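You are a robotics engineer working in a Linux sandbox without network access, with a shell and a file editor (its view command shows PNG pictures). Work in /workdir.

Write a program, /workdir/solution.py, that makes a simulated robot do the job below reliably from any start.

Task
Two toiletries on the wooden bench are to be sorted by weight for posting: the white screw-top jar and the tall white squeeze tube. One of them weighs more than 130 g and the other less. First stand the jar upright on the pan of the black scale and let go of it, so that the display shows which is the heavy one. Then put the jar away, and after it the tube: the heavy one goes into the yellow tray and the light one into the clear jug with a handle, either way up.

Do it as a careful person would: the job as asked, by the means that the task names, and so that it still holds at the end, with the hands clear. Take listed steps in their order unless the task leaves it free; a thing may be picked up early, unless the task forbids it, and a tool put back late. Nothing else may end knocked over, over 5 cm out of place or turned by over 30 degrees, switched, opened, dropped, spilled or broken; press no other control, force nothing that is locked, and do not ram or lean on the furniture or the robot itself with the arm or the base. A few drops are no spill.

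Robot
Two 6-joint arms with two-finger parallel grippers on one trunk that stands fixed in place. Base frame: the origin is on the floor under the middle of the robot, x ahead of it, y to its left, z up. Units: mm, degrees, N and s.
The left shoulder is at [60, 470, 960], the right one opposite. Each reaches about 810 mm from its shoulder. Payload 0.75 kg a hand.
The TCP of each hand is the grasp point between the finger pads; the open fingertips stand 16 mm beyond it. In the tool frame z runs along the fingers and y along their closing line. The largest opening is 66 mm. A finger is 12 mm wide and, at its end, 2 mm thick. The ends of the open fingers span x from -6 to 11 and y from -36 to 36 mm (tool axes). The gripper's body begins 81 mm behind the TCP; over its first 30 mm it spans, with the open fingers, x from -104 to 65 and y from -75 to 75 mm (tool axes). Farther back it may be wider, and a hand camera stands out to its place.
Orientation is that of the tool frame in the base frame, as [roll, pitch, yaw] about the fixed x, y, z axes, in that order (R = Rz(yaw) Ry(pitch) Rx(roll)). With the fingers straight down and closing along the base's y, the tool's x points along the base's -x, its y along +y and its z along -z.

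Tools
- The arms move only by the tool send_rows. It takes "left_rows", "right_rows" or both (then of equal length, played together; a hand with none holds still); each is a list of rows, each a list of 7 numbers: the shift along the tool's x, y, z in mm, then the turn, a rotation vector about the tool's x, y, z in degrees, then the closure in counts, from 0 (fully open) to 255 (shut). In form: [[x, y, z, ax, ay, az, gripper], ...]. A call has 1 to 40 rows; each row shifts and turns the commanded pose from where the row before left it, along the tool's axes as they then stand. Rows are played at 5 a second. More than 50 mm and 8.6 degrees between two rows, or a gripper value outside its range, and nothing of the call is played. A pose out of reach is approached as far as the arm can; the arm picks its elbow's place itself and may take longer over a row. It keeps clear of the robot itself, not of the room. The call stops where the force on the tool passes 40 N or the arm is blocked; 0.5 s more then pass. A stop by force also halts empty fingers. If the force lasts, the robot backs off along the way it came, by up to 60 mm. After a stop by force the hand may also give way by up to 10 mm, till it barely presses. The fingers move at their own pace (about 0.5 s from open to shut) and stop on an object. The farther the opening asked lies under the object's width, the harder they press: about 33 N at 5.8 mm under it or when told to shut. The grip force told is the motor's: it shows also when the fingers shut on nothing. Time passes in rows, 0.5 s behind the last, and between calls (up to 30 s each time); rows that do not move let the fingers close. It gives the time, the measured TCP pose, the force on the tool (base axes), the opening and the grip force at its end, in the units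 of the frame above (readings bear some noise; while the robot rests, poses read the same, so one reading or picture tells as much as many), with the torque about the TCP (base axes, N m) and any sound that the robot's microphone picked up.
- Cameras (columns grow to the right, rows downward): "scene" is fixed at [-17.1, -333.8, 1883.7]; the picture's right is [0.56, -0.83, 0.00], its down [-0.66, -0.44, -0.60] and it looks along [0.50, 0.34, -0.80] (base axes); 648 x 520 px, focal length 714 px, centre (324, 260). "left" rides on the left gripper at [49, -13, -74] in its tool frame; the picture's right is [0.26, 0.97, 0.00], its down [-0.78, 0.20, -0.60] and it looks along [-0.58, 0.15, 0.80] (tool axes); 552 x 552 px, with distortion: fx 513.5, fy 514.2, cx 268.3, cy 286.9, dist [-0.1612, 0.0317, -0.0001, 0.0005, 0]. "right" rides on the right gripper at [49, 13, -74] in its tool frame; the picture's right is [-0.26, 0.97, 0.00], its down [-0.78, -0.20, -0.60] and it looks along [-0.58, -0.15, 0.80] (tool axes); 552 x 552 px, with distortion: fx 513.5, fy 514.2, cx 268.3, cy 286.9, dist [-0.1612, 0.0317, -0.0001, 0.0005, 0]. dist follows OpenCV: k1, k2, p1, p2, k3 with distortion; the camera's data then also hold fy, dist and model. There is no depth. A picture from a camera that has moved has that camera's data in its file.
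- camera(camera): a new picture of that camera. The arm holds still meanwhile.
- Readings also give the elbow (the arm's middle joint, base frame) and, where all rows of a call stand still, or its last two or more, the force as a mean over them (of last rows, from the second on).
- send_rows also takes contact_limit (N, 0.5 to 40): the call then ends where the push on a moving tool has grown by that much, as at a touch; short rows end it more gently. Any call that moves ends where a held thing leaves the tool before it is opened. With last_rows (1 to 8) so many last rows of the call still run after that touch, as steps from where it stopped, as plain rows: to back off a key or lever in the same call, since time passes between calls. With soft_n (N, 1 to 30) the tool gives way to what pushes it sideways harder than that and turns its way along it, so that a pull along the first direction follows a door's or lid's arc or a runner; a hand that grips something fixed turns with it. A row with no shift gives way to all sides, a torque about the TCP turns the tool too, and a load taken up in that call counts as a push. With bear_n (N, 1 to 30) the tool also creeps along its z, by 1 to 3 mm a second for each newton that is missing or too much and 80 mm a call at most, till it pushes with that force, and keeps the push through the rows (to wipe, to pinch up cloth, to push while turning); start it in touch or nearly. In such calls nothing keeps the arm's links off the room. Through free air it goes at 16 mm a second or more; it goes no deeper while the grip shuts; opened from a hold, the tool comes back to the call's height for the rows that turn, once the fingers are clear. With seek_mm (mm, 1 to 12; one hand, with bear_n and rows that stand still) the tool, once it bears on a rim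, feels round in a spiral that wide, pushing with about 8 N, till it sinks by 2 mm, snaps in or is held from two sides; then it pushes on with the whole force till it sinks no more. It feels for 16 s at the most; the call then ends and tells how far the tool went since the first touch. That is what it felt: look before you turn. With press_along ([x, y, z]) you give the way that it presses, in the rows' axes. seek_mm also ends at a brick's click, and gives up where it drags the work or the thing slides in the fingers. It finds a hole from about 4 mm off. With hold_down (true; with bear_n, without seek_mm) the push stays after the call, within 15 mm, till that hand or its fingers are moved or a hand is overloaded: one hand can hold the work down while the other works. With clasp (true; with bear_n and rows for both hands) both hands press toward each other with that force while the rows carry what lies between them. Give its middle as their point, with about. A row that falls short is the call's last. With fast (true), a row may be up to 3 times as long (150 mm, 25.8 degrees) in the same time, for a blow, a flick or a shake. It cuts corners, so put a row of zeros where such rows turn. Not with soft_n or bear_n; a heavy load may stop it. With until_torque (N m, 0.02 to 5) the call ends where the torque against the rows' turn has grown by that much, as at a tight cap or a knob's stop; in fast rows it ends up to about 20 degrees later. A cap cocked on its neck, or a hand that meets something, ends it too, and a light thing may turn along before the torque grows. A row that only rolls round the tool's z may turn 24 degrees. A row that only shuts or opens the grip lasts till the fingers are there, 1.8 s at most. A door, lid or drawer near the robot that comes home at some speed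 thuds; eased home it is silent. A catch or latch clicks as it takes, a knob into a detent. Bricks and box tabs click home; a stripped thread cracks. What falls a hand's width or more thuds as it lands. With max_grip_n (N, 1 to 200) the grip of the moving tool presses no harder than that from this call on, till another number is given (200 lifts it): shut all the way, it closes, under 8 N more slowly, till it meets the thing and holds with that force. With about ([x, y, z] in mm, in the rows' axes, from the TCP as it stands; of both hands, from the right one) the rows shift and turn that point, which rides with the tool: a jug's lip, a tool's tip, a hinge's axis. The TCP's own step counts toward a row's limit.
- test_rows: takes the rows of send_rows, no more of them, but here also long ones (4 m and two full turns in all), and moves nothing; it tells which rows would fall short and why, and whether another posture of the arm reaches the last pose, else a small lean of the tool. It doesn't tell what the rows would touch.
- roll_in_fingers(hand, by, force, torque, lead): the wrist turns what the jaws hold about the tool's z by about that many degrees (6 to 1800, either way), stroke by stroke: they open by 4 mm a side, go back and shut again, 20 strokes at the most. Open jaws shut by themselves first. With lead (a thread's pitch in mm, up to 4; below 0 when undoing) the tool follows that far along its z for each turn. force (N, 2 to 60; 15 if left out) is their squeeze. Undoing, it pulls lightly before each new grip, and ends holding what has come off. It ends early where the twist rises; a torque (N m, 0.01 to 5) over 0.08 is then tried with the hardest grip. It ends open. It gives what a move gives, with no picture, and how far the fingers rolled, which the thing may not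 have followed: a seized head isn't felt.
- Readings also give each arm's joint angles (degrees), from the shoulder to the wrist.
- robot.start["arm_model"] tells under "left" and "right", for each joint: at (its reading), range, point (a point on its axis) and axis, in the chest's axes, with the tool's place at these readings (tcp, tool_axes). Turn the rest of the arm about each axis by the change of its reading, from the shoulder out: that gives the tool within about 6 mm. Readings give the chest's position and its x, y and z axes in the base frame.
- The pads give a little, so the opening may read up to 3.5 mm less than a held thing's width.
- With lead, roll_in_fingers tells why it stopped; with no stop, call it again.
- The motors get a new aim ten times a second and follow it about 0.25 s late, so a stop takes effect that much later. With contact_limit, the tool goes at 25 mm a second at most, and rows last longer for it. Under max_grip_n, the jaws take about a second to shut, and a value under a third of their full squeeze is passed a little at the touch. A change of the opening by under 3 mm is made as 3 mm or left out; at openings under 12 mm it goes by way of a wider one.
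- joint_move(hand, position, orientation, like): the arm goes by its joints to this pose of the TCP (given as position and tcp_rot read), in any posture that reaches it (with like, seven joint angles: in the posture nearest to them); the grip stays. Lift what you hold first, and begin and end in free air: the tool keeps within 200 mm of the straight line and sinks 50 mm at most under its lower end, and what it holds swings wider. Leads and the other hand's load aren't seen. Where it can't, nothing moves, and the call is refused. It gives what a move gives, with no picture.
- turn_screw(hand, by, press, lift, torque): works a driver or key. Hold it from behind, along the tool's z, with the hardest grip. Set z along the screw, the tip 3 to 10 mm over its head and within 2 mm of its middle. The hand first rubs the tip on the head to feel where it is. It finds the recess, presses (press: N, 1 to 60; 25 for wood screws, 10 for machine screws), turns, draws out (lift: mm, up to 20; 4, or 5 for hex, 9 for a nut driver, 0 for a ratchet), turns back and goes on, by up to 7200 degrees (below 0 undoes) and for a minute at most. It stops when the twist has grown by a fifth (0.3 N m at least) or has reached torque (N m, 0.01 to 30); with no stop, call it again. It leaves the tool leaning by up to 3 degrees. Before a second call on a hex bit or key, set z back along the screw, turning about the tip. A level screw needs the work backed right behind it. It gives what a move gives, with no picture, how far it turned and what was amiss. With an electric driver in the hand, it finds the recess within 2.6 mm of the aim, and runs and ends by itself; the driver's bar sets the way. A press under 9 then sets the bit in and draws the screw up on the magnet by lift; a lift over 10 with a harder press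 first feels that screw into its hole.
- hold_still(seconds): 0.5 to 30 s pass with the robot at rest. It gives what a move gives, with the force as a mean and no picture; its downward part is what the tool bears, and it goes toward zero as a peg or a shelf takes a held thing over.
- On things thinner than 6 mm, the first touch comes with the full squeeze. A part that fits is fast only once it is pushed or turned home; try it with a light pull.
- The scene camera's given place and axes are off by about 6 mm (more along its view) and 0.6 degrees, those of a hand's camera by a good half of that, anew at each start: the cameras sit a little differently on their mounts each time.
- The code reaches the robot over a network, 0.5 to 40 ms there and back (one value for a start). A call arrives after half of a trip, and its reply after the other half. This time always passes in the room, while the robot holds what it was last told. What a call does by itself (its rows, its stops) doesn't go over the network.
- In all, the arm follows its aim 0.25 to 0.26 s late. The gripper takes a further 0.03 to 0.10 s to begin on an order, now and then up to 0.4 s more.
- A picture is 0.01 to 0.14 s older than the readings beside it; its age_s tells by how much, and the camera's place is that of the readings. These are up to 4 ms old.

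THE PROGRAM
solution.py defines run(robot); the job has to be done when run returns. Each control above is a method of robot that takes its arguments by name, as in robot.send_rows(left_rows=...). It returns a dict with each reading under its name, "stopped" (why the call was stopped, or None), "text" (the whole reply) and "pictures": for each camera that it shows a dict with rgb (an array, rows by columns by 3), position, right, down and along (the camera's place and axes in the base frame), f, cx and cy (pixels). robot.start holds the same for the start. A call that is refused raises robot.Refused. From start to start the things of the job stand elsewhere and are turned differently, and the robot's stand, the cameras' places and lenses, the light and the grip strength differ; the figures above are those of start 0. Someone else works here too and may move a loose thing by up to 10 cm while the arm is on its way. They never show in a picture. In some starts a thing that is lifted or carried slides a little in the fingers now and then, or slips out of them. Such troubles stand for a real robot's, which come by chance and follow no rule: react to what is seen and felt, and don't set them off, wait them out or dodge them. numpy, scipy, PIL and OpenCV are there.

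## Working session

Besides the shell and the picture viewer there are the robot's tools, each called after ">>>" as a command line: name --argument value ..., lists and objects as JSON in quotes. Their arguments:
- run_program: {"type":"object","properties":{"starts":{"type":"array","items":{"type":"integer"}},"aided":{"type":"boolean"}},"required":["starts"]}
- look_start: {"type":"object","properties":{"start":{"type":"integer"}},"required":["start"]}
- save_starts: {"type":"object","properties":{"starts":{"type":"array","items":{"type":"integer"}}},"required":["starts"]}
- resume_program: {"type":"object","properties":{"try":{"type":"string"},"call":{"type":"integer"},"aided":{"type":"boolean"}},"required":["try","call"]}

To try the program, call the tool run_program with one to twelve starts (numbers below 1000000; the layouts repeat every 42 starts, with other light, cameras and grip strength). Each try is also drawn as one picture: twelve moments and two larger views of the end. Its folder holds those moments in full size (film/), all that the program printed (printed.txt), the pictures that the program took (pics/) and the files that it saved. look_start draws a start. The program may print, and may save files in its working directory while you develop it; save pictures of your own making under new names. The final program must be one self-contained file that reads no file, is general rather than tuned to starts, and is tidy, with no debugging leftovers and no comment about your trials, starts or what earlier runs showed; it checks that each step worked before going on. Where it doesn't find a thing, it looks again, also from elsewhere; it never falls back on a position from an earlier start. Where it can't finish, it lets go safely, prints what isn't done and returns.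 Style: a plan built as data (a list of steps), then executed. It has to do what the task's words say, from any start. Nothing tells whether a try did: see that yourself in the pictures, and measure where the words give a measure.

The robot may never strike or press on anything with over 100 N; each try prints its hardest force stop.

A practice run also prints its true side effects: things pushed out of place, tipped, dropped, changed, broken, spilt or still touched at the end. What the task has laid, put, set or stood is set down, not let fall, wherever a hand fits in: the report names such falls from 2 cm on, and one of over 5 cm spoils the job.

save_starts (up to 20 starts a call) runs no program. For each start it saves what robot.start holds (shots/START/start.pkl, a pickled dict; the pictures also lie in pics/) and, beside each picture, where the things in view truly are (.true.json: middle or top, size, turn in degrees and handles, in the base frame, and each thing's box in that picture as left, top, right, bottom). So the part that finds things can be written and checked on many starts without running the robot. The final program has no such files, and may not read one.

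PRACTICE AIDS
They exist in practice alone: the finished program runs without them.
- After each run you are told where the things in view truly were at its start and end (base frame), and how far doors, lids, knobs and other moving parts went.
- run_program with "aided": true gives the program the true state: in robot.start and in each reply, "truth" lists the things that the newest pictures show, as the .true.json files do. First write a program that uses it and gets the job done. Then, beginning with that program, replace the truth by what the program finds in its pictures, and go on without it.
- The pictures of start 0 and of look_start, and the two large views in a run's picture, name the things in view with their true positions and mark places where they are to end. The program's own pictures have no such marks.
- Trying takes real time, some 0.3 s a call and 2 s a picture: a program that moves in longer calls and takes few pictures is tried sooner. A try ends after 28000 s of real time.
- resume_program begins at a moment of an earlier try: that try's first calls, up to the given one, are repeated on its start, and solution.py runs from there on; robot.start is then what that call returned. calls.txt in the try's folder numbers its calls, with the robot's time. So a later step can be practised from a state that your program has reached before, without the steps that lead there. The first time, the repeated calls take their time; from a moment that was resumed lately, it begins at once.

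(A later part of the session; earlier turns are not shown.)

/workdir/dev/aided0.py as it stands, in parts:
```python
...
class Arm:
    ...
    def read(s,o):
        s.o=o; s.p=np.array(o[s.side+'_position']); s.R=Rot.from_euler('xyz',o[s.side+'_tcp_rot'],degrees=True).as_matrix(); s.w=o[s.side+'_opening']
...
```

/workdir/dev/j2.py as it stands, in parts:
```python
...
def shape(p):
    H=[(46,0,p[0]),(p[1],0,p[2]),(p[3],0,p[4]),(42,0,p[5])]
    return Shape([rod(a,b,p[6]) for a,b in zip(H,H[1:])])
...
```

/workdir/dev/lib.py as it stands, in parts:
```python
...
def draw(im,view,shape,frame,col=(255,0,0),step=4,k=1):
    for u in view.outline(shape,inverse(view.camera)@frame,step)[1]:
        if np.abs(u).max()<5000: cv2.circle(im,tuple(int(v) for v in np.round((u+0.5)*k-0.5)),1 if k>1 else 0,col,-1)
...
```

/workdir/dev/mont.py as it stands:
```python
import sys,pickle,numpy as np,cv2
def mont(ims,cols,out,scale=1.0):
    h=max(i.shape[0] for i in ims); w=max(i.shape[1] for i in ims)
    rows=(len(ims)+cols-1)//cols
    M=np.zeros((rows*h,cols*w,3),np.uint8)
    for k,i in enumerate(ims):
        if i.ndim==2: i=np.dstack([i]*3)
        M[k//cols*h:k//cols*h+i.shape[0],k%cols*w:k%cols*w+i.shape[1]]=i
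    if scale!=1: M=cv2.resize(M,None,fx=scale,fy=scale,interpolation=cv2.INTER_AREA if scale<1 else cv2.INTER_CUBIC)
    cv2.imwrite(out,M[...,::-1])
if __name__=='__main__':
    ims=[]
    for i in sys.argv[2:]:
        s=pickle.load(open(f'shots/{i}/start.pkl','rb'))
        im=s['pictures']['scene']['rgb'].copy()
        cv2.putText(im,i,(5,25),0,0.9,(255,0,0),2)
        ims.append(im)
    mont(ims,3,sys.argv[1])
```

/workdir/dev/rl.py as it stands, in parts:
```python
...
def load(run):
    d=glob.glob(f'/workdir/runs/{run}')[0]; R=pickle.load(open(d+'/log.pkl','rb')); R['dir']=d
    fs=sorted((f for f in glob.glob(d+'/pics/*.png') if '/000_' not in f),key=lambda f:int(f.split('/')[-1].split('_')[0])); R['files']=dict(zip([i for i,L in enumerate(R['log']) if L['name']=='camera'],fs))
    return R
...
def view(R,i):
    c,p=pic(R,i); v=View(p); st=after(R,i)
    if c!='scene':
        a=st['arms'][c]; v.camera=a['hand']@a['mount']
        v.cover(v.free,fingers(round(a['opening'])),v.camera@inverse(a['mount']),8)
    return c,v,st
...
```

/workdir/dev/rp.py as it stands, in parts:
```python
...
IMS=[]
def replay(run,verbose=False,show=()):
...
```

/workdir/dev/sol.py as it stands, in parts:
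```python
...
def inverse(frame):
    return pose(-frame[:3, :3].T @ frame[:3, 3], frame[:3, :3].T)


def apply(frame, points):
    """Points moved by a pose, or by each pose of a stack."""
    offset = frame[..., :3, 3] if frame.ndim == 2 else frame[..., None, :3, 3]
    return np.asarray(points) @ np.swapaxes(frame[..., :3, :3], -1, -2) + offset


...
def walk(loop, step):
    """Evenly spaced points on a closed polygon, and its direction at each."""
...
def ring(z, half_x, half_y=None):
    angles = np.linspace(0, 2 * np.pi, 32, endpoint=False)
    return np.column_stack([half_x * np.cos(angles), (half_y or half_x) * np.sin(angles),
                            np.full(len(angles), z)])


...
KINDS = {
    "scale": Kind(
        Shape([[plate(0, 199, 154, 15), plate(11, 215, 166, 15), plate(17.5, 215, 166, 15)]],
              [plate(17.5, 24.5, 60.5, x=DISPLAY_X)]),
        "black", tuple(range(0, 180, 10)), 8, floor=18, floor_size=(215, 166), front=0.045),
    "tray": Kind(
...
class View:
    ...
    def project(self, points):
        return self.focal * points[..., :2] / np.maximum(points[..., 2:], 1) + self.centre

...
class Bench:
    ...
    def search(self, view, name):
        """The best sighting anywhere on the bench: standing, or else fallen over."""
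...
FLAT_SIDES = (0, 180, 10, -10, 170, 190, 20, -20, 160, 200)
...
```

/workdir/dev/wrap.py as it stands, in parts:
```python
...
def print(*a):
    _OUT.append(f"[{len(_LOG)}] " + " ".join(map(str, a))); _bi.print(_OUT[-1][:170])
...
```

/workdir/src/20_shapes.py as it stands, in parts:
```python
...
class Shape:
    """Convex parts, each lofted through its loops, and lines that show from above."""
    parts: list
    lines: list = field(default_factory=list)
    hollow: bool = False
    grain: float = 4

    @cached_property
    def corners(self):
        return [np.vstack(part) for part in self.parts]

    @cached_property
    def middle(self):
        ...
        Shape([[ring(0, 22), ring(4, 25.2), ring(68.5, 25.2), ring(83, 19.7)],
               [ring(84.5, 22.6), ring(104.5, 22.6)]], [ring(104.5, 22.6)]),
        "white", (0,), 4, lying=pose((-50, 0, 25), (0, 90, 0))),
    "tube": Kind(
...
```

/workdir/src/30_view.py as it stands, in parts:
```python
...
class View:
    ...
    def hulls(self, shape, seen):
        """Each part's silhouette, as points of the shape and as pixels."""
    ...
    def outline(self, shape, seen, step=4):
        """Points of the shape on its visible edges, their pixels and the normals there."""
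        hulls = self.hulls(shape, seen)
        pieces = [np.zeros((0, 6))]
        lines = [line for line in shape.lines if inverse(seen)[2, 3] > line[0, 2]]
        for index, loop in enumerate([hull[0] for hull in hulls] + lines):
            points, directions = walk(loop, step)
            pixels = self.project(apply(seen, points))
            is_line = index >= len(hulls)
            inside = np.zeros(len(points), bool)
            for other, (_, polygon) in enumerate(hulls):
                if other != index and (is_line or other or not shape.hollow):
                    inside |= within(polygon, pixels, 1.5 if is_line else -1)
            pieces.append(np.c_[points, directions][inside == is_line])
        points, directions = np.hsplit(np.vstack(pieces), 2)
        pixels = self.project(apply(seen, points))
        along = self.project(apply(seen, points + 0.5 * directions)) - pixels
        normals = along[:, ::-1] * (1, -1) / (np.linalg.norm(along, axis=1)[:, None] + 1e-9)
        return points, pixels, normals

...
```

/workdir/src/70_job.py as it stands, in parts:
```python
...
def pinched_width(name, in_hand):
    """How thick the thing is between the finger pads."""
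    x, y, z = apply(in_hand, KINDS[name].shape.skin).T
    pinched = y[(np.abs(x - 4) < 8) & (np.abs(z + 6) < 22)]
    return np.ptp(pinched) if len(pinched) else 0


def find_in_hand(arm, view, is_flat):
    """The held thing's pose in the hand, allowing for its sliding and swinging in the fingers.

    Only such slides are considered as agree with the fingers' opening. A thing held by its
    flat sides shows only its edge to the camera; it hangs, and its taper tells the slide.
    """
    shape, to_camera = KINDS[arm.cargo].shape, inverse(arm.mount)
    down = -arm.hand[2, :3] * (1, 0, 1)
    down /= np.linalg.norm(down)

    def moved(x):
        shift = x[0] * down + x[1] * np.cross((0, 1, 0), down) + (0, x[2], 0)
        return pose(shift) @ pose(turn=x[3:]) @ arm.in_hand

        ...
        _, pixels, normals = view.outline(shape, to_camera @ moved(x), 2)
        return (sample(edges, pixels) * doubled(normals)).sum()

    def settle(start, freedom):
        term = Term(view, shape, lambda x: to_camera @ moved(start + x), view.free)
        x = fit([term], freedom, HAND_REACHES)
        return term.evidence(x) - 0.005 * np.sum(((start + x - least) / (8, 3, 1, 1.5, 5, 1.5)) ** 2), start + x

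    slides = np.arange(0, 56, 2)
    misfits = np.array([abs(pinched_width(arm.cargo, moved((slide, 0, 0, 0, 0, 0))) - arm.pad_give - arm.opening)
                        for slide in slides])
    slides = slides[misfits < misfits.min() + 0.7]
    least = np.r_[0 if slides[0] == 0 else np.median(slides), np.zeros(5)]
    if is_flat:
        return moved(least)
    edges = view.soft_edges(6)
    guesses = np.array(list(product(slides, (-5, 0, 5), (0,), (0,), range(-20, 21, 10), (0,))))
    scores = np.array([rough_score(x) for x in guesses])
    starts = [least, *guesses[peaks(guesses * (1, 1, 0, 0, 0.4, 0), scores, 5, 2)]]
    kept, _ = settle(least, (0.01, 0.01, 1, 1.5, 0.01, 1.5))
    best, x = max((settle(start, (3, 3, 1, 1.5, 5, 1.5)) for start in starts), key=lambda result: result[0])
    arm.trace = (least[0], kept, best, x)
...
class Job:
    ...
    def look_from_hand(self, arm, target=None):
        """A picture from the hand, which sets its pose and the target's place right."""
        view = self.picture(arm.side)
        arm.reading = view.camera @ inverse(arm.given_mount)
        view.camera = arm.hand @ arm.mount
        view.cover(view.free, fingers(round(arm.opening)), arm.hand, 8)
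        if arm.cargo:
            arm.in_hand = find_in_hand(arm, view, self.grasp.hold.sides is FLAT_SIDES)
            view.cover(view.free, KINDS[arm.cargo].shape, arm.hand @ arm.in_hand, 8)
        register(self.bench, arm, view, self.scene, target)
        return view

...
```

```bash
cd /workdir && cat src/45_display.py; cat dev/wrap.py dev/x2.py; cat dev/ev.py; cat dev/rp.py; cat dev/rl.py; ls runs
```

```text
# ---------------------------------------------------------------- the scale's display

LETTERING = {"012345": """
...+###++.. ....+##+... ...+####+.. ...+###++.. ......+##+. ..#######+.
..+######+. ..+####+... ..#######+. .+#######+. .....+###+. .+########.
.+###++##+. .+#####+... .+##+++###. .###+++###. ....+####+. .+##+......
.+##+..+##. .+#++##+... .+##...+##+ .##+...###. ....#####+. .+##+......
.###...+##+ ....+##+... .......+##+ .......+##. ...+##+##+. .+##+......
.###...+##+ ....+##+... ......+###. ......+##+. ..+##++##+. .+######+..
.###...+##+ ....+##+... ......###+. ....+###+.. ..##+.+##+. .+########.
.###...+##+ ....+##+... ....+###+.. ....####+.. .+##..+##+. .+##+++###+
.###...+##+ ....+##+... ...+###+... .....++###. +##+..+##+. .......+##+
.###...+##+ ....+##+... ..+###+.... .......+##+ +###++####+ .......+###
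.###...+##+ ....+##+... ..###+..... ++++...+##+ +########## .+++...+###
.+##+..###. ....+##+... .+##+...... +###+..+##+ .++++++##++ .###+..+##+
..#######+. .++#######+ +#########+ .+########. ......+##+. .+########.
..+#####+.. .+######### +#########+ ..#######+. ......+##+. ..+######+.
....++++... ..+++++++++ .+++++++++. ...+++++... .......++.. ...+++++...
""", "6789g": """
...+####+.. .+########+ ...+####+.. ...+###+... ...........
..+######+. .#########+ .+#######+. .+#######+. ...........
.+###++###. .++++++###+ .+##+.+###+ .+##+++##+. ...........
.+##+..+++. .......##+. .###...+##+ .###...+##. ...++++.+++
.###....... ......+##.. .###+..+##+ +##+...+##+ .+########+
.##+++#++.. .....+##+.. .+##+++###. +##+...+##+ .+###++###+
+########+. .....###... ..+######.. .###+..###+ +###...+##+
+####++###+ ....+##+... ..+######+. .+########+ +##+...+##+
+###...+##+ ....###.... .+##+..+##+ ..+#######+ +##+...+##+
+###...+##+ ...+##+.... +###...+##+ ...+++.+##+ +##+...+##+
.###...+##+ ...+##+.... +##+...+##+ .......+##+ +##+...+##+
.+##+..+##+ ...###+.... .###...+##+ .+##+.+###. +###+..###+
.+########. ...###..... .+###++###+ .+#######+. .+########+
..+######+. ..+###..... ..+######+. ..+#####+.. ..+####+##+
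....++++... ...+++..... ...+++++... ...++++.... ...+++.+##+
........... ........... ........... ........... .+++...+##+
........... ........... ........... ........... .+##+++###+
........... ........... ........... ........... ..#######+.
........... ........... ........... ........... ...++++++..
"""}
DISPLAY_HALF = (10, 27.5)
DISPLAY_SLACK = 6


def glyph(letter):
    """Ink of one letter of the display, at two pixels to the mm."""
    letters = next(key for key in LETTERING if letter in key)
    rows = [row.split()[letters.index(letter)] for row in LETTERING[letters].strip().splitlines()]
    ink = np.zeros((19, 11), np.float32)
    ink[:len(rows)] = [[".+#".index(mark) / 2 for mark in row] for row in rows]
    return cv2.resize(ink, None, fx=2, fy=2)


@lru_cache(maxsize=None)
def display_faces():
    """The display's ink for each weight from 0 to 999 g."""
    glyphs = {letter: glyph(letter) for letter in "0123456789g"}
    glyphs[" "] = np.zeros((38, 12), np.float32)
    height, width = (round(4 * half) for half in DISPLAY_HALF)
    faces = []
    for grams in range(1000):
        text = np.hstack([glyphs[letter] for letter in f"{grams} g"])
        wide, tall = (1.025, 1.0) if grams > 99 else (1.1, 1.07)
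        placing = np.array([[wide, 0, (width - wide * text.shape[1]) / 2],
                            [0, tall, (height - tall * text.shape[0]) / 2]])
        faces.append(cv2.warpAffine(text, placing, (width, height)))
    return faces


def standardised(images):
    """The images as unit vectors, less their slow changes of brightness."""
    rows = np.array([(image - cv2.blur(image, (31, 31))).ravel() for image in images])
    rows -= rows.mean(1, keepdims=True)
    return rows / (np.linalg.norm(rows, axis=1, keepdims=True) + 1e-6)


def read_display(view, scale, free):
    """The grams shown, or None unless it is clear on which side of the limit they are."""
    height, width = display_faces()[0].shape
    down, right = np.mgrid[:height + 2 * DISPLAY_SLACK, :width + 2 * DISPLAY_SLACK] / 2
    face = np.dstack([DISPLAY_X + down.mean() - down, right.mean() - right,
                      np.full(down.shape, KINDS["scale"].floor)])
    pixels = view.project(apply(inverse(view.camera) @ scale, face))
    if sample(free, pixels).mean() < 0.97:
        return None
    light = sample(view.rgb.mean(2), pixels)
    blur_x, blur_y = (0.8 / np.linalg.norm(np.diff(pixels, axis=axis), axis=2).mean() for axis in (1, 0))
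    faces = [cv2.GaussianBlur(ink, (0, 0), blur_x, sigmaY=blur_y) for ink in display_faces()]
    known = standardised(faces)
    corners = list(np.ndindex(2 * DISPLAY_SLACK + 1, 2 * DISPLAY_SLACK + 1))
    matches = known @ standardised(-light[y:y + height, x:x + width] for y, x in corners).T
    rough, corner = np.unravel_index(matches.argmax(), matches.shape)
    warp = np.float32([[1, 0, corners[corner][1]], [0, 1, corners[corner][0]]])
    try:
        warp = cv2.findTransformECC(faces[rough], -light, warp, cv2.MOTION_AFFINE)[1]
    except cv2.error:
        return None
    aligned = cv2.warpAffine(-light, warp, (width, height), borderMode=cv2.BORDER_REPLICATE,
                             flags=cv2.INTER_LINEAR | cv2.WARP_INVERSE_MAP)
    matches = known @ standardised([aligned])[0]
    grams = int(matches.argmax())
    rivals = (np.arange(len(known)) > LIMIT_G) != (grams > LIMIT_G)
    # 1 if the picture differs from a rival just as the best match does, 0 if it is halfway.
    lead = (matches[grams] - matches[rivals]) / (1 - known[rivals] @ known[grams])
    # A number whose first digit is washed out would seem to stand off the middle.
    middle = np.array([width / 2, height / 2])
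    is_centred = np.abs(warp @ (*middle, 1) - middle - DISPLAY_SLACK).max() < DISPLAY_SLACK
    is_clear = is_centred and matches[grams] > 0.87 and lead.min() > 0.55
    return grams if is_clear else None




# ======== development wrapper
import pickle as _pk, time as _time, traceback as _tb, copy as _cp, builtins as _bi
_LOG = []
_OUT = []
def print(*a):
    _OUT.append(f"[{len(_LOG)}] " + " ".join(map(str, a))); _bi.print(_OUT[-1][:170])
class _Proxy:
    def __init__(s, r):
        s.r = r; s.start = r.start; s.Refused = r.Refused; s.job = None
    def _state(s):
        j = s.job
        if j is None: return None
        return dict(frames=_cp.deepcopy(j.bench.frames), arms={a.side: dict(hand=a.hand, reading=a.reading, offsets=a.offsets.copy(), slack=a.slack.copy(), trace=getattr(a,'trace',None), mount=a.mount, given=a.given_mount, cargo=a.cargo, in_hand=a.in_hand, opening=a.opening, command=a.command, forward=a.forward.copy(), lag=a.learned_lag.copy()) for a in j.arms})
    def _call(s, name, k):
        st = s._state(); where = [f.name for f in _tb.extract_stack()[:-2]]; where = where[where.index("attempt") + 1:] if "attempt" in where else where[-3:]
        o = getattr(s.r, name)(**k)
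        lite = dict(o); lite["pictures"] = {c: {a: b for a, b in p.items() if a != "rgb"} for c, p in o.get("pictures", {}).items()}
        _LOG.append(dict(name=name, args=k, reply=lite, state=st, where=where, cpu=_time.process_time()))
        return o
    def send_rows(s, **k): return s._call("send_rows", k)
    def camera(s, **k): return s._call("camera", k)
_run = run
_init = Job.__init__
def _job_init(self, robot):
    _init(self, robot); robot.job = self
Job.__init__ = _job_init
#EXTRA
def run(robot):
    p = _Proxy(robot)
    try: _run(p)
    except Exception: print("CRASH", _tb.format_exc()[-400:]); _bi.print(_tb.format_exc()[-600:])
    _pk.dump(dict(start=robot.start, log=_LOG, out=_OUT, end=p._state()), open("log.pkl", "wb"))
# drop test: the thing is let fall on its side once, right after the lift
_set_down = Job.set_down
_drops = []
_WHAT = "tube"
def _dropping(self, holder, *a):
    arm = self.carrier
    seed = int(self.robot.start["pictures"]["scene"]["rgb"].astype(int).sum()); rng = np.random.default_rng(seed)
    if arm.cargo == _WHAT and not _drops:
        _drops.append(1)
        here = arm.hand
        az = np.radians(rng.uniform(-130, 130)); ang = 22 if _WHAT == "tube" else 42
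        axis = np.array([-np.sin(az), np.cos(az), 0])
        foot = (here @ arm.in_hand)[:3, 3]
        arm.go_straight(pose(foot - (0, 0, 12), ang * axis) @ pose(-foot) @ here, 9)
        print("DROP", arm.cargo, round(np.degrees(az)))
        arm.set_opening(66); arm.go_straight(arm.lifted(arm.hand @ pose((0, 0, -50)), 30), 25); arm.set_opening(0)
        raise Setback("test drop")
    return _set_down(self, holder, *a)
Job.set_down = _dropping
if _WHAT == "tube": PLAN[1:] = [Step("tube", "put", ("tube", "jug"))]
else: PLAN[2:] = []
from c1 import *
def report(run,verbose=False):
    R=load(run); T=truths(R); out=[]; ev=[]; lastT=None; held={}
    for i,L in enumerate(R['log']):
        st=after(R,i); pre=L['state']; w=L['where']; o=L['reply']
        if L['name']!='camera':
            if o['stopped']: ev.append(f"{i+1}:STOP {'/'.join(w[-4:-2])} {o['stopped'][:50]}")
            continue
        cargo=next((a for a in st['arms'].values() if a['cargo']),None)
        seen={NM[t['name']] for t in o.get('truth',[]) if t['name'] in NM}
        if lastT:
            for n in T[i]:
                if n in lastT and n not in held:
                    d=T[i][n][2]-lastT[n][2]; dy=abs(rotation_vector(T[i][n][0]@inverse(lastT[n][0]))[2])
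                    if (np.abs(d).max()>2.5 or (dy>4 and n!='jar')) and not (cargo and cargo['cargo']==n): ev.append(f"{i+1}:{n} moved {d.astype(int)} yaw{dy:.0f} t{T[i][n][1]}")
        for n in list(held):
            if not(cargo and cargo['cargo']==n) and n in seen: del held[n]; out.append(f"=> {n} {T[i][n][2].astype(int)} t{T[i][n][1]};")
        if cargo: held[cargo['cargo']]=1
        lastT=T[i]
        if cargo and L['args']['camera']!='scene' and cargo['cargo'] in seen:
            n=cargo['cargo']; e=apply(cargo['hand']@cargo['in_hand'],(0,0,51 if n=='jar' else 90))
            near=min((k for k in ('scale','tray','jug') if k in st['frames'] and k in T[i]),key=lambda k:np.linalg.norm(st['frames'][k][:2,3]-e[:2]))
            off=T[i][near][0][:3,3]-st['frames'][near][:3,3]; d=(T[i][n][2]-off-e).round().astype(int)
            if np.abs(d).max()>5 or T[i][n][1]>5: out.append(f"{i+1}({d[0]},{d[1]},{d[2]})t{T[i][n][1]}")
            sl=np.linalg.norm(cargo['in_hand'][:3,3]-pre['arms'][L['args']['camera']]['in_hand'][:3,3])
            if sl>2.5: out.append(f"{i+1}:slid{sl:.0f}")
    print(run,'calls',len(R['log']),' '.join(out)); 
    if ev: print('   ',' | '.join(ev))
if __name__=='__main__':
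    for r in sorted(glob.glob(f'/workdir/runs/{sys.argv[1]}*'),key=lambda r:(r.split('/')[-1][:3],int(r.split('start')[-1]))):
        try: report(r.split('/')[-1])
        except Exception as e: print(r,'ERR',repr(e))
"""replay a log's perception with the current source"""
from c1 import *
class Fake:
    def __init__(s,R): s.start=R['start']; s.R=R; s.i=0
    def camera(s,camera):
        o=dict(s.R['log'][s.i]['reply']); o['pictures']={camera:pic(s.R,s.i)[1]}; return o
    def send_rows(s,**k): return s.R['log'][s.i]['reply']
IMS=[]
def replay(run,verbose=False,show=()):
    R=load(run); T=truths(R); F=Fake(R); J=Job(F); arms={a.side:a for a in J.arms}; out=[]; naim=0
    for i,L in enumerate(R['log']):
        F.i=i; w=L['where']; st=after(R,i)
        if L['name']=='send_rows':
            a=arms[[k for k in L['args'] if k.endswith('_rows')][0][:-5]]; c=st['arms'][a.side]['cargo']
            if c and not a.cargo: J.grip(a,c); J.grasp=Grasp(a,HOLDS[c][0],None,None,0)
            a.take_readings(L['reply'])
            if a.cargo and not c:
                J.bench.frames[a.cargo]=st['frames'][a.cargo]; a.cargo=None
            if 'travel' in w: naim=0
            continue
        c=L['args']['camera']
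        if c=='scene':
            J.look_at_scene()
            if J.first_scene is None: J.bench.calibrate(J.scene); J.first_scene,J.bench.first_frames=J.scene,dict(J.bench.frames)
            out+=[f'{i+1}:{t}' for t in getattr(J.bench,'trace',[])]; J.bench.trace=[]
            continue
        a=arms[c]; tgt=None
        if 'pick' in w and not a.cargo:
            name=next((x['state']['arms'][c]['cargo'] for x in R['log'][i:] if x['state']['arms'][c]['cargo']),'tube')
            naim+='aim' in w; tgt=name if naim<=1 else None
        if 'read_scale' in w: tgt='scale'
        a.reading=camera_pose(L['reply']['pictures'][c])@inverse(a.given_mount); h0=a.hand; d0=a.doubt(); vw=J.look_from_hand(a,tgt); d=difference(h0,a.hand)
        if i+1 in show:
            im=vw.rgb.astype(np.uint8).copy()
            for n,f in J.bench.frames.items(): draw(im,vw,KINDS[n].shape,f,step=2)
            if a.cargo: draw(im,vw,KINDS[a.cargo].shape,a.hand@a.in_hand,(0,0,255),step=1.5)
            im=im[::-1,::-1].copy(); cv2.putText(im,str(i+1),(5,22),0,0.7,(255,255,0),2); IMS.append(im)
            print(i+1,d.round(1),a.offsets.round(1),{n:round(J.bench.judge(vw,n,f).support,2) for n,f in J.bench.frames.items()})
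        s=f"{i+1}{c[0]} in {np.linalg.norm(d[:3]):.0f}/{np.linalg.norm(d[3:]):.1f}"
        if verbose: s+=f" ({d0[:3].max():.0f}/{d0[3:].max():.1f})"
        if a.cargo:
            n=a.cargo; f=a.hand@a.in_hand; e=apply(f,(0,0,51 if n=='jar' else 90)); fr=J.bench.frames
            near=min((k for k in ('scale','tray','jug') if k in fr and k in T[i]),key=lambda k:np.linalg.norm(fr[k][:2,3]-e[:2]))
            dd=(T[i][n][2]-(T[i][near][0][:3,3]-fr[near][:3,3])-e).round().astype(int)
            s+=f" E{dd} t{T[i][n][1]}/{np.degrees(np.arccos(min(1,f[2,2]))):.0f}"
            if verbose and hasattr(a,'trace'): s+=f" sl{a.trace[0]:.0f} {a.trace[1]:.2f}>{a.trace[2]:.2f} {a.trace[3][[0,1,4]].round()}"
        if verbose or (np.linalg.norm(d[:3])>6 and d0[0]<10) or (a.cargo and np.abs(dd).max()>4): out.append(s)
    print(run,('\n  ' if verbose else ' | ').join(out))
if __name__=='__main__':
    if sys.argv[1]=='s': replay(sys.argv[2],False,list(map(int,sys.argv[3:]))); mont(IMS,3,'/workdir/dev/m1.png',0.8)
    else:
        for r in sys.argv[2:]: replay(r,sys.argv[1]=='v')
from lib import *
import sol
def load(run):
    d=glob.glob(f'/workdir/runs/{run}')[0]; R=pickle.load(open(d+'/log.pkl','rb')); R['dir']=d
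    fs=sorted((f for f in glob.glob(d+'/pics/*.png') if '/000_' not in f),key=lambda f:int(f.split('/')[-1].split('_')[0])); R['files']=dict(zip([i for i,L in enumerate(R['log']) if L['name']=='camera'],fs))
    return R
def pic(R,i):
    L=R['log'][i]; c=L['args']['camera']; p=dict(L['reply']['pictures'][c]); p['rgb']=cv2.imread(R['files'][i])[...,::-1].copy(); return c,p
def after(R,i): return R['log'][i+1]['state'] if i+1<len(R['log']) else R['end']
def view(R,i):
    c,p=pic(R,i); v=View(p); st=after(R,i)
    if c!='scene':
        a=st['arms'][c]; v.camera=a['hand']@a['mount']
        v.cover(v.free,fingers(round(a['opening'])),v.camera@inverse(a['mount']),8)
    return c,v,st
def overlay(R,i):
    c,v,st=view(R,i); im=v.rgb.astype(np.uint8).copy()
    for n,f in st['frames'].items(): draw(im,v,KINDS[n].shape,f,(255,0,0),step=2 if c!='scene' else 4)
    for s,a in st['arms'].items():
        if c in('scene',s):
            draw(im,v,fingers(round(a['opening']),False),a['hand'],(0,255,0),step=1.5 if c!='scene' else 3)
            if a['cargo']: draw(im,v,KINDS[a['cargo']].shape,a['hand']@a['in_hand'],(0,0,255),step=1.5 if c!='scene' else 4)
    if c!='scene': im=im[::-1,::-1].copy()
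    cv2.putText(im,f"{i+1} {'/'.join(R['log'][i]['where'][1:-2][-2:])}",(5,22),0,0.7,(255,255,0),2); return im
def brief(R,a=0,b=999):
    last={}
    for i,L in enumerate(R['log']):
        o=L['reply']; st=after(R,i); ch=''
        for x in o.get('truth',[]):
            if x['name'] in('vitamin jar','hand cream tube','measuring jug','pocket finds tray inside','dosing scale pan'):
                c=np.array(x.get('centre',x.get('top'))); k=x['name']
                if k in last and np.abs(c-last[k][0]).max()>1.5: ch+=f" {k.split()[-1]}->{c.astype(int)} t{x.get('tilt')}"
                last[k]=(c,)
        if not a<=i+1<=b: continue
        w='/'.join(L['where'][1:-1][-4:])
        if L['name']=='camera':
            c=L['args']['camera']; e=''
            if c!='scene': A=st['arms'][c]; e=f"{A['hand'][:3,3].round()}"+(f" tr {A['trace'][0]:.0f} {A['trace'][1]:.2f} {A['trace'][2]:.2f} {A['trace'][3][[0,1,4]].round()}" if A.get('trace') and A['cargo'] else '')
            print(i+1,c,e,ch)
        else:
            s=[k for k in L['args'] if k.endswith('_rows')][0][:-5]; A=st['arms'][s]; F=np.linalg.norm(o[s+'_force'])
            print(i+1,s[0],w.replace('/follow/send',''),len(L['args'][s+'_rows']),'t%.0f'%o['time_s'],A['hand'][:3,3].round().astype(int),'F%.0f w%.1f'%(F,o[s+'_opening']),o['stopped'] or '')
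if __name__=='__main__':
    R=load(sys.argv[1])
    if sys.argv[2]=='b': brief(R,*map(int,sys.argv[3:]))
    else: mont([overlay(R,int(i)-1) for i in sys.argv[3:]],int(sys.argv[2]),'/workdir/dev/m1.png',0.75)
004_start2
005_start1
005_start2
005_start4
005_start5
005_start6
005_start7
006_start7
007_start1
008_start1
008_start2
008_start3
008_start4
009_start1
009_start10
009_start11
009_start12
009_start13
009_start14
009_start8
009_start9
010_start14
010_start15
010_start16
010_start17
010_start18
010_start3
010_start8
010_start9
011_start16
011_start8
012_start19
012_start20
012_start21
012_start22
012_start23
012_start24
013_start20
013_start21
013_start22
013_start24
013_start25
014_start20
014_start21
014_start22
014_start26
015_start20
015_start22
015_start26
016_start21
016_start22
016_start24
```

```bash
cd /workdir/dev && cat lib.py c1.py | head -70; python3 rl.py 015_start20 b 10 24; python3 rl.py 015_start20 3 10 14 18
```

```text
import glob,pickle,json,sys,time,numpy as np,cv2
sys.path.insert(0,'/workdir/dev')
from mont import mont
from v0 import true_poses
np.set_printoptions(precision=2,suppress=True,linewidth=200)
src=''.join(open(f).read() for f in sorted(glob.glob('/workdir/src/*.py')))
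open('/workdir/dev/sol.py','w').write(src)
from sol import *
def draw(im,view,shape,frame,col=(255,0,0),step=4,k=1):
    for u in view.outline(shape,inverse(view.camera)@frame,step)[1]:
        if np.abs(u).max()<5000: cv2.circle(im,tuple(int(v) for v in np.round((u+0.5)*k-0.5)),1 if k>1 else 0,col,-1)
def start(i):
    s=pickle.load(open(f'/workdir/shots/{i}/start.pkl','rb')); T=true_poses(json.load(open(f'/workdir/shots/{i}/pics/000_scene.true.json'))['things'])
    nom=dict(jar=(410,-50,0),tube=(400,90,90),scale=(580,20,0),jug=(520,220,-90),tray=(520,-180,0))
    n=next(iter(T)); off=np.round((T[n][:2,3]-nom[n][:2])/10)*10
    return s,{k:pose([v[0]+off[0],v[1]+off[1],900],(0,0,v[2])) for k,v in nom.items()},set(T)
from rl import *
NM={'vitamin jar':'jar','hand cream tube':'tube','measuring jug':'jug','pocket finds tray inside':'tray','dosing scale pan':'scale'}
def truths(R):
    """true frames at each call (last known)"""
    cur={}; out=[]
    for x in [dict(reply=R['start'])]+R['log']:
        for t in x['reply'].get('truth',[]):
            n=NM.get(t['name'])
            if not n: continue
            c=np.array(t.get('centre',t.get('top')),float); yaw=t['yaw']
            if n=='jar': f=pose(c-(0,0,51))
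            if n=='tube': f=pose(c-(0,0,90),(0,0,yaw))
            if n=='jug': f=pose((c[0],c[1],900),(0,0,yaw-180))@pose((-21.6,0,0))
            if n=='tray': f=pose((c[0],c[1],900),(0,0,yaw+180))
            if n=='scale': f=pose((c[0],c[1],900),(0,0,yaw+90))@pose((-18,0,0))
            cur[n]=(f,t.get('tilt',0),c)
        out.append(dict(cur))
    return out[1:]
def true_cam(R,T,i,names=None):
    c,v,st=view(R,i); A=st['arms'][c]
    fr={n:f for n,(f,tl,_) in T[i].items() if n!=A['cargo'] and tl<2}
    if A['cargo']: v.cover(v.free,KINDS[A['cargo']].shape,v.camera@inverse(A['mount'])@A['in_hand'],8)
    off=np.mean([fr[n][:3,3]-st['frames'][n][:3,3] for n in ('scale','tray')],0)
    cam=pose(off)@v.camera; B=Bench(); B.frames=fr
    for _ in range(2):
        v.camera=cam
        terms=[Term(v,KINDS[n].shape,lambda x,n=n,cam=cam:inverse(nudged(cam,x[:3],x[3:]))@fr[n],B.unhidden(v,n,fr[n])) for n in fr if names is None or n in names]
        x=fit(terms,[10]*3+[2]*3,HAND_REACHES); cam=nudged(cam,x[:3],x[3:])
    v.camera=cam
    return v,fr,A,[round(t.evidence(x),2) for t in terms],B
if __name__=='__main__':
    ims=[]
    for run,idx in (('008_start1',(84,87,90,95)),):
        R=load(run); T=truths(R)
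        for i in idx:
            v,fr,A,ev,B=true_cam(R,T,i-1,('scale','tray','jar','jug')); print(i,list(fr),ev,(v.camera@inverse(A['mount']))[:3,3].round(1),A['hand'][:3,3].round(1))
            im=v.rgb.astype(np.uint8).copy()
            for n,f in fr.items(): draw(im,v,KINDS[n].shape,f,step=1.5)
            ims.append(im[::-1,::-1].copy())
    mont(ims,2,'/workdir/dev/m1.png',1.1)
10 right [ 360.  -83. 1031.] 
11 r begin_errand/pick/go_straight/follow 5 t22 [391 -64 993] F13 w66.0 
12 right [391. -63. 994.] 
13 r begin_errand/pick/go_straight/follow 6 t24 [417 -36 962] F14 w66.0 
14 right [417. -35. 964.] 
15 r pick/grip_and_lift/grip/set_opening 2 t26 [418 -36 963] F8 w47.9 
16 r pick/grip_and_lift/go_straight/follow 4 t27 [419 -36 993] F10 w49.5 
17 scene  
18 right [420. -33. 995.] tr 0 -0.08 0.02 [ 20.  -3. -10.] 
19 r _dropping/go_straight/follow 15 t31 [451  -1 979] F20 w43.2 
20 r _dropping/set_opening 2 t32 [450  -1 971] F8 w66.0 
21 r _dropping/go_straight/follow 5 t34 [ 430  -25 1034] F8 w66.0 
22 r _dropping/set_opening 2 t35 [ 431  -25 1039] F7 w0.0 
23 r release/set_opening 2 t36 [ 431  -26 1040] F6 w26.1 
24 r release/withdraw/set_opening 2 t37 [ 431  -25 1040] F6 w66.0 
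```

View /workdir/dev/m1.png

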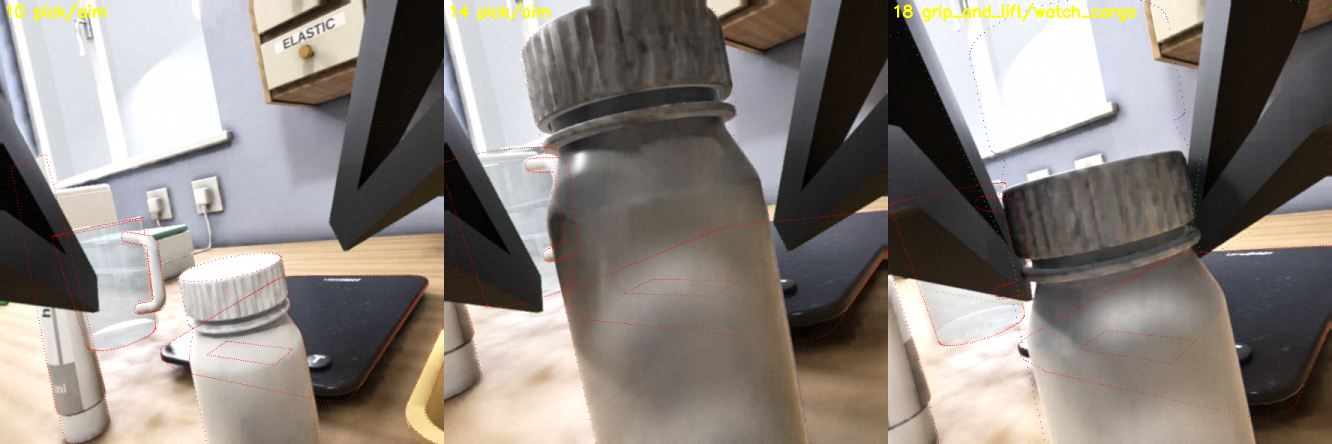

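```bash
cd /workdir && python3 - <<'P'
p='src/70_job.py'; s=open(p).read()
s=s.replace('''    Only such slides are considered as agree with the fingers' opening. A thing held by its
    flat sides shows only its edge to the camera; it hangs, and its taper tells the slide.
''','''    The fingers' opening gives a first guess of the slide. A thing held by its flat sides
    shows only its edge to the camera; it hangs, and its taper alone tells the slide.
''')
s=s.replace('''    slides = slides[misfits < misfits.min() + 0.7]
    least = np.r_[0 if slides[0] == 0 else np.median(slides), np.zeros(5)]
''','''    fitting = slides[misfits < misfits.min() + 0.7]
    least = np.r_[0 if fitting[0] == 0 else np.median(fitting), np.zeros(5)]
''')
s=s.replace("slides = np.arange(0, 56, 2)","slides = np.arange(0, 57, 2)")
open(p,'w').write(s)
P
cd dev && (time python3 rp.py v 015_start20 2>&1 | head -12) ; (python3 rp.py q 010_start14 010_start15 010_start16 010_start17 > /tmp/a.txt 2>&1 & python3 rp.py q 010_start18 010_start3 010_start8 010_start9 > /tmp/b.txt 2>&1; wait; cat /tmp/a.txt /tmp/b.txt)
```

```text
015_start20 7r in 17/3.2 (17/2.8)
  10r in 1/0.6 (5/0.8)
  12r in 1/0.3 (4/0.6)
  14r in 1/0.2 (4/0.6)
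  18r in 3/0.5 (4/0.6) E[ 0 -3  0] t1/2 sl0 -0.08>0.24 [29. -5.  2.]
  28r in 6/0.3 (4/0.7)
  31l in 25/3.0 (17/2.7)
  35r in 4/0.9 (4/0.6)
  38l in 3/0.3 (5/0.8)
  41:('jar', 404, 0.61, 0.1, 0.47, False)
  42r in 5/1.9 (4/0.6)
  46r in 3/0.5 (4/0.6)
010_start14 70r in 3/0.4 E[ 0 -3 18] t1/0
010_start15 
010_start16 
010_start17 100l in 3/0.4 E[ 0 -2  5] t2/1 | 106l in 3/0.2 E[ 1 -1  5] t1/0 | 120:('tube', 25, 1.0, 0.4, 0.44, True)
010_start18 
010_start3 19r in 6/0.3 E[ 0 -3  2] t1/2 | 28:('jar', 4, 1.0, 0.69, 0.85, True) | 30:('jar', 4, 1.0, 0.67, 0.85, True) | 170l in 0/0.0 E[0 3 5] t2/0 | 173l in 1/0.3 E[1 3 5] t1/1 | 191:('tube', 4, 1.0, 0.26, 0.56, True)
010_start8 72:('jar', 96, 1.0, -0.12, 0.86, False)
010_start9 21:('scale', 8, 0.55, 0.7, 0.65, True) | 41:('jug', 87, 0.95, 0.03, 0.72, False) | 59:('scale', 9, 0.57, 0.69, 0.63, True)
real	0m16.363s
user	0m16.162s
sys	0m0.420s
```

```bash
cd /workdir/dev && python3 rl.py 010_start14 b 62 78; python3 rp.py v 010_start14 | sed -n '/ 6[0-9]r/,/ 8[0-9]r/p'; python3 rp.py s 010_start14 66 70 >/dev/null
```

```text
62 scene  
63 right [ 583.    7. 1022.] tr 0 0.32 0.34 [ 0. -0. -1.] 
64 r put/set_down/travel/follow 15 t96 [ 541 -175 1023] F21 w47.7 
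65 r put/set_down/go_straight/follow 1 t96 [ 541 -175 1026] F18 w47.7 
66 scene  
67 right [ 540. -174. 1027.] tr 0 0.02 0.23 [ 1.  3. -1.] 
68 r put/set_down/go_straight/follow 5 t98 [ 544 -174  987] F5 w47.7 
69 scene  
70 right [ 544. -171.  989.] tr 18 0.07 0.26 [19.  0. -1.] 
71 r put/set_down/sink_onto/follow 1 t99 [ 546 -174  986] F6 w47.7 
72 r put/set_down/sink_onto/follow 1 t100 [ 546 -174  982] F6 w47.7 
73 r put/set_down/sink_onto/follow 1 t101 [ 547 -174  978] F6 w47.7 
74 r put/set_down/sink_onto/follow 1 t101 [ 546 -174  973] F5 w47.7 
75 r put/set_down/sink_onto/follow 1 t102 [ 547 -174  971] F7 w47.7 
76 r put/set_down/sink_onto/follow 1 t103 [ 548 -173  971] F8 w47.7 
77 r put/set_down/sink_onto/follow 1 t104 [ 548 -173  971] F11 w47.7 
78 r put/set_down/sink_onto 1 t104 [ 548 -173  971] F3 w47.7 
  63r in 2/0.0 (4/0.6) E[-1  2  2] t1/0 sl0 0.32>0.34 [ 0. -0. -1.]
  67r in 2/0.4 (4/0.6) E[0 0 1] t1/1 sl0 0.02>0.23 [ 1.  3. -1.]
  70r in 3/0.4 (4/0.6) E[ 0 -3 18] t1/0 sl18 0.07>0.26 [19.  0. -1.]
  86l in 2/0.4 (5/0.7)
  89l in 5/0.6 (4/0.7)
  92l in 1/0.1 (4/0.6)
  94l in 1/0.2 (4/0.6)
  98l in 3/0.8 (4/0.6) E[2 0 0] t0/1
  102l in 3/0.5 (4/0.6) E[ 3 -2  0] t1/0
  105l in 4/0.4 (4/0.6) E[1 2 0] t1/1
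  108l in 2/0.5 (4/0.6) E[2 2 0] t1/0
```

View /workdir/dev/m1.png

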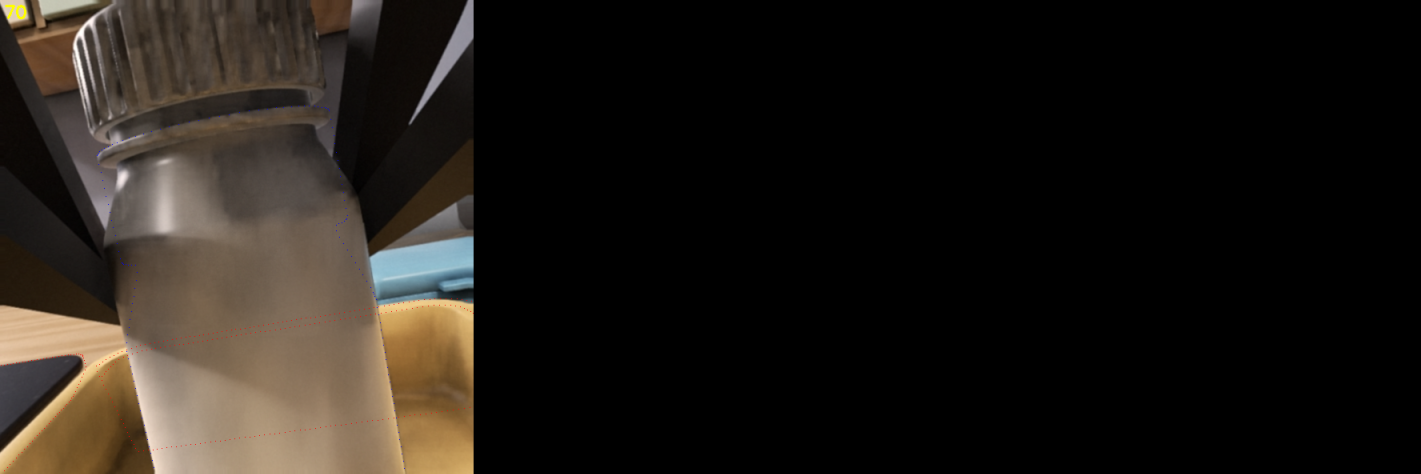

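```bash
cd /workdir/dev && cat > j1.py <<'P'
from c1 import *
ims=[]
for run,i in (('015_start20',14),('015_start20',12),('010_start14',14)):
    R=load(run); c,v,st=view(R,i-1)
    if c=='scene': print('scene',run,i); continue
    f=st['frames']['jar']; seen=inverse(v.camera)@f; eye=inverse(seen)[:3,3]; print(eye.round())
    k=2; im=cv2.resize(v.rgb.astype(np.uint8),None,fx=k,fy=k)
    draw(im,v,KINDS['jar'].shape,f,step=1.5,k=k)
    for z,r,col in ((87,22.6,(0,255,0)),(83,22.8,(0,0,255)),(81.3,22.8,(0,255,255)),(68.5,25.2,(255,0,255))):
        p=walk(ring(z,r),1)[0]; vis=((eye-p)[:,:2]*p[:,:2]).sum(1)>0
        for u in v.project(apply(seen,p[vis])): cv2.circle(im,tuple(int(t) for t in np.round((u+0.5)*k-0.5)),1,col,-1)
    u=v.project(apply(seen,np.array([[0,0,84.]])))[0]*k; x0,y0=np.clip(u-(330,260),0,1184-np.array([660,520])).astype(int)
    ims.append(im[y0:y0+520,x0:x0+660][::-1,::-1].copy())
mont(ims,3,'/workdir/dev/m1.png',0.9)
P
python3 j1.py
```

```text
[ 36. -84.  72.]
[  55. -118.  102.]Traceback (most recent call last):
  File "/workdir/dev/j1.py", line 4, in <module>
    R=load(run); c,v,st=view(R,i-1)
                        ~~~~^^^^^^^
  File "/workdir/dev/rl.py", line 11, in view
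    c,p=pic(R,i); v=View(p); st=after(R,i)
        ~~~^^^^^
  File "/workdir/dev/rl.py", line 8, in pic
    L=R['log'][i]; c=L['args']['camera']; p=dict(L['reply']['pictures'][c]); p['rgb']=cv2.imread(R['files'][i])[...,::-1].copy(); return c,p
                     ~~~~~~~~~^^^^^^^^^^
KeyError: 'camera'
```

View /workdir/dev/m1.png

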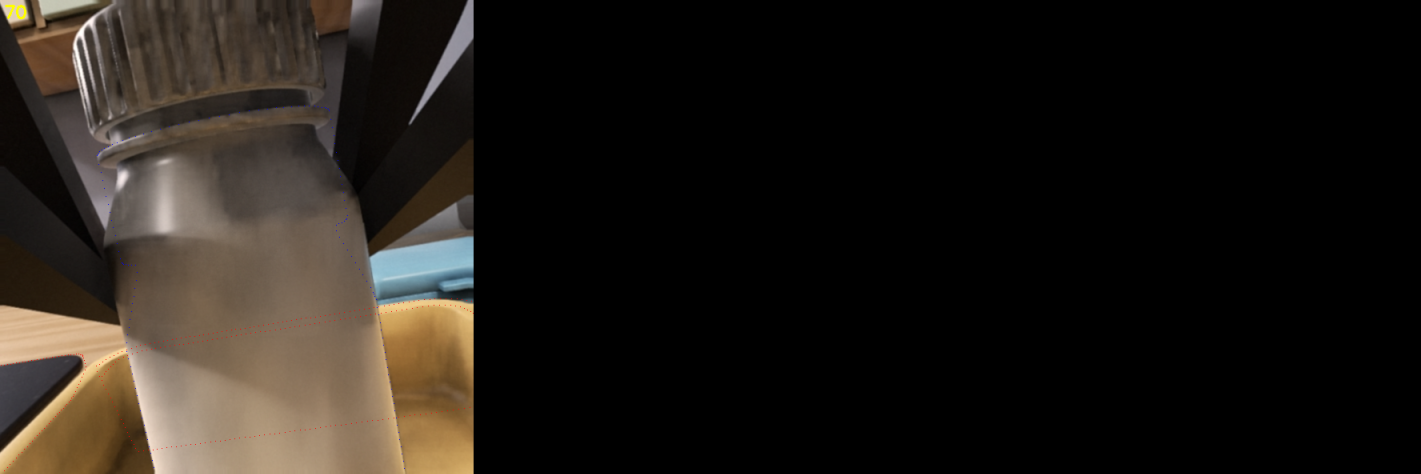

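```bash
cd /workdir/dev && sed -i "s/,('010_start14',14))/,)/" j1.py && python3 j1.py && python3 - <<'P'
import cv2
im=cv2.imread('/workdir/dev/m1.png'); cv2.imwrite('/workdir/dev/m1.png',im[:,:im.shape[1]*2//3])
P
```

```text
[ 36. -84.  72.]
[  55. -118.  102.]
```

View /workdir/dev/m1.png

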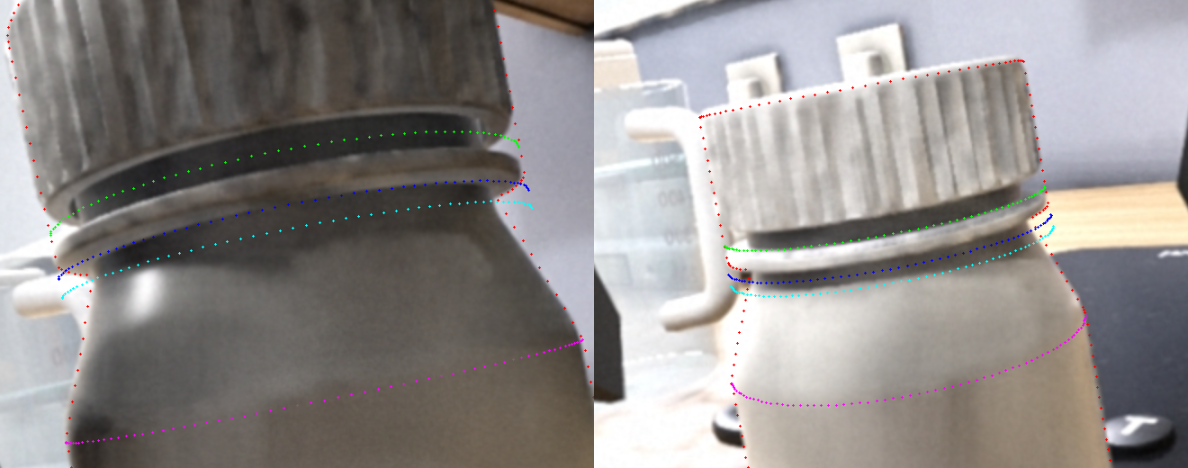

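```bash
cd /workdir && python3 - <<'P'
p='src/20_shapes.py'; s=open(p).read()
s=s.replace('''    """Convex parts, each lofted through its loops, and lines that show from above."""
    parts: list
    lines: list = field(default_factory=list)
''','''    """Convex parts, each lofted through its loops.

    `lines` show from above; `bands` run round the z axis and show from close by.
    """
    parts: list
    lines: list = field(default_factory=list)
    bands: list = field(default_factory=list)
''')
s=s.replace('''[ring(84.5, 22.6), ring(104.5, 22.6)]], [ring(104.5, 22.6)]),''','''[ring(84.5, 22.6), ring(104.5, 22.6)]],
              [ring(104.5, 22.6)], [ring(85.7, 22.3), ring(88.8, 22.3)]),''')
open(p,'w').write(s)
p='src/30_view.py'; s=open(p).read()
s=s.replace('''        hulls = self.hulls(shape, seen)
        pieces = [np.zeros((0, 6))]
        lines = [line for line in shape.lines if inverse(seen)[2, 3] > line[0, 2]]
''','''        hulls, eye = self.hulls(shape, seen), inverse(seen)[:3, 3]
        pieces = [np.zeros((0, 6))]
        for band in shape.bands if np.linalg.norm(eye) < 220 else ():
            points, directions = walk(band, step)
            pieces.append(np.c_[points, directions][((eye - points) * points)[:, :2].sum(1) > 0])
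        lines = [line for line in shape.lines if eye[2] > line[0, 2]]
''')
open(p,'w').write(s)
p='src/70_job.py'; s=open(p).read()
s=s.replace('''    fitting = slides[misfits < misfits.min() + 0.7]
''','''    fitting = slides[misfits < misfits.min() + 0.7]
''')
s=s.replace('''            arm.in_hand = find_in_hand(arm, view, self.grasp.hold.sides is FLAT_SIDES)
''','''            is_flat = self.grasp.hold.sides is FLAT_SIDES
            arm.in_hand = find_in_hand(arm, view, is_flat)
            if not is_flat:
                arm.pad_give = pinched_width(arm.cargo, arm.in_hand) - arm.opening
''')
open(p,'w').write(s)
P
cd dev && cat > ih.py <<'P'
"""in-hand errors of the jar over logs, with the current source"""
import io,contextlib,re
from rp import *
for r in sys.argv[1:]:
    b=io.StringIO()
    with contextlib.redirect_stdout(b):
        try: replay(r,True)
        except Exception as e: print('ERR',repr(e))
    o=[]
    for l in b.getvalue().splitlines():
        m=re.search(r'(\d+)[lr] in .* E\[(.*?)\] t(\d+)/(\d+) sl(\d+) (\S+)>(\S+) \[(.*)\]',l)
        if m and l.strip()[len(m[1])]:
            E=list(map(int,m[2].split())); x=[float(v) for v in m[8].split()]
            if max(map(abs,E))>4 or abs(x[0])>4: o.append(f"{m[1]}:E{E} t{m[3]}/{m[4]} {m[6]}>{m[7]} {x}")
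            else: o.append(m[7][1:])
        elif 'ERR' in l: o.append(l)
    print(r,' '.join(o),flush=True)
P
(python3 ih.py 010_start14 010_start15 010_start16 010_start17 015_start20 015_start22 014_start22 012_start23 > /tmp/a.txt 2>&1 & python3 ih.py 010_start18 010_start3 010_start8 010_start9 012_start19 013_start25 > /tmp/b.txt 2>&1; wait; cat /tmp/a.txt /tmp/b.txt)
```

```text
010_start14 .24 .33 .36 .23 .25
010_start15 .37 .35 .35 .36 .35
010_start16 .27 .24 .30 .09 .07 74:E[2, -5, 19] t1/1 -0.03>0.19 [17.0, -0.0, 1.0]
010_start17 .30 .32 .33 .40 .37
015_start20 18:E[0, -2, 0] t1/1 -0.11>0.14 [29.0, -4.0, 1.0]
015_start22 .32 .56 .56 .56 .55 .51 .50 .53 .53 .53
014_start22 .37
012_start23 20:E[1, 0, 1] t1/1 -0.15>0.38 [28.0, 3.0, -1.0] .36
010_start18 .28 .27 .27 .33 .34
010_start3 19:E[3, -7, 4] t1/9 -0.08>0.17 [33.0, -3.0, 10.0] .19 .23 .18 .25 .28 .30 .27 .24 .27
010_start8 .26 .23 .16 .25 .26 .25 .23
010_start9 .40 .35 .42 .29 .29
012_start19 .33 .32 .23 .36 .33 .36
013_start25 
```

```bash
cd /workdir/dev && python3 rp.py v 010_start16 | grep 'E\[' | head -8; cat > ih2.py <<'P'
from rp import *
import rp
for a in sys.argv[1:]:
    r,*c=a.split(':'); 
    import io,contextlib
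    with contextlib.redirect_stdout(io.StringIO()): replay(r,False,list(map(int,c)))
mont(IMS,min(3,len(IMS)),'/workdir/dev/m1.png',0.8)
P
sed -i 's/if a.cargo: draw(im,vw,KINDS\[a.cargo\].shape,a.hand@a.in_hand,(0,0,255),step=1.5)/if a.cargo: draw(im,vw,KINDS[a.cargo].shape,a.hand@a.in_hand,(0,255,0),step=0.3)/' rp.py; python3 ih2.py 010_start16:67:71:74 010_start3:19 015_start20:18
```

```text
  19r in 1/0.4 (4/0.6) E[0 0 2] t0/0 sl0 0.21>0.27 [-0.  1. -0.]
  24r in 0/0.1 (4/0.7) E[-2  0  1] t2/2 sl0 0.19>0.24 [-0.  0. -1.]
  28r in 1/0.2 (4/0.6) E[-1 -1  1] t1/1 sl0 0.27>0.30 [-0.  0.  0.]
  67r in 2/0.2 (4/0.6) E[-1  0  3] t0/1 sl0 -0.04>0.09 [ 1. -1.  1.]
  71r in 2/0.5 (4/0.6) E[ 0 -1  2] t1/1 sl0 -0.04>0.07 [ 1.  0. -1.]
  74r in 5/0.6 (4/0.6) E[ 2 -5 19] t1/1 sl0 -0.03>0.19 [17. -0.  1.]
  103l in 1/0.2 (4/0.6) E[0 0 0] t1/1
  107l in 2/0.7 (4/0.6) E[ 1 -1  1] t1/1
```

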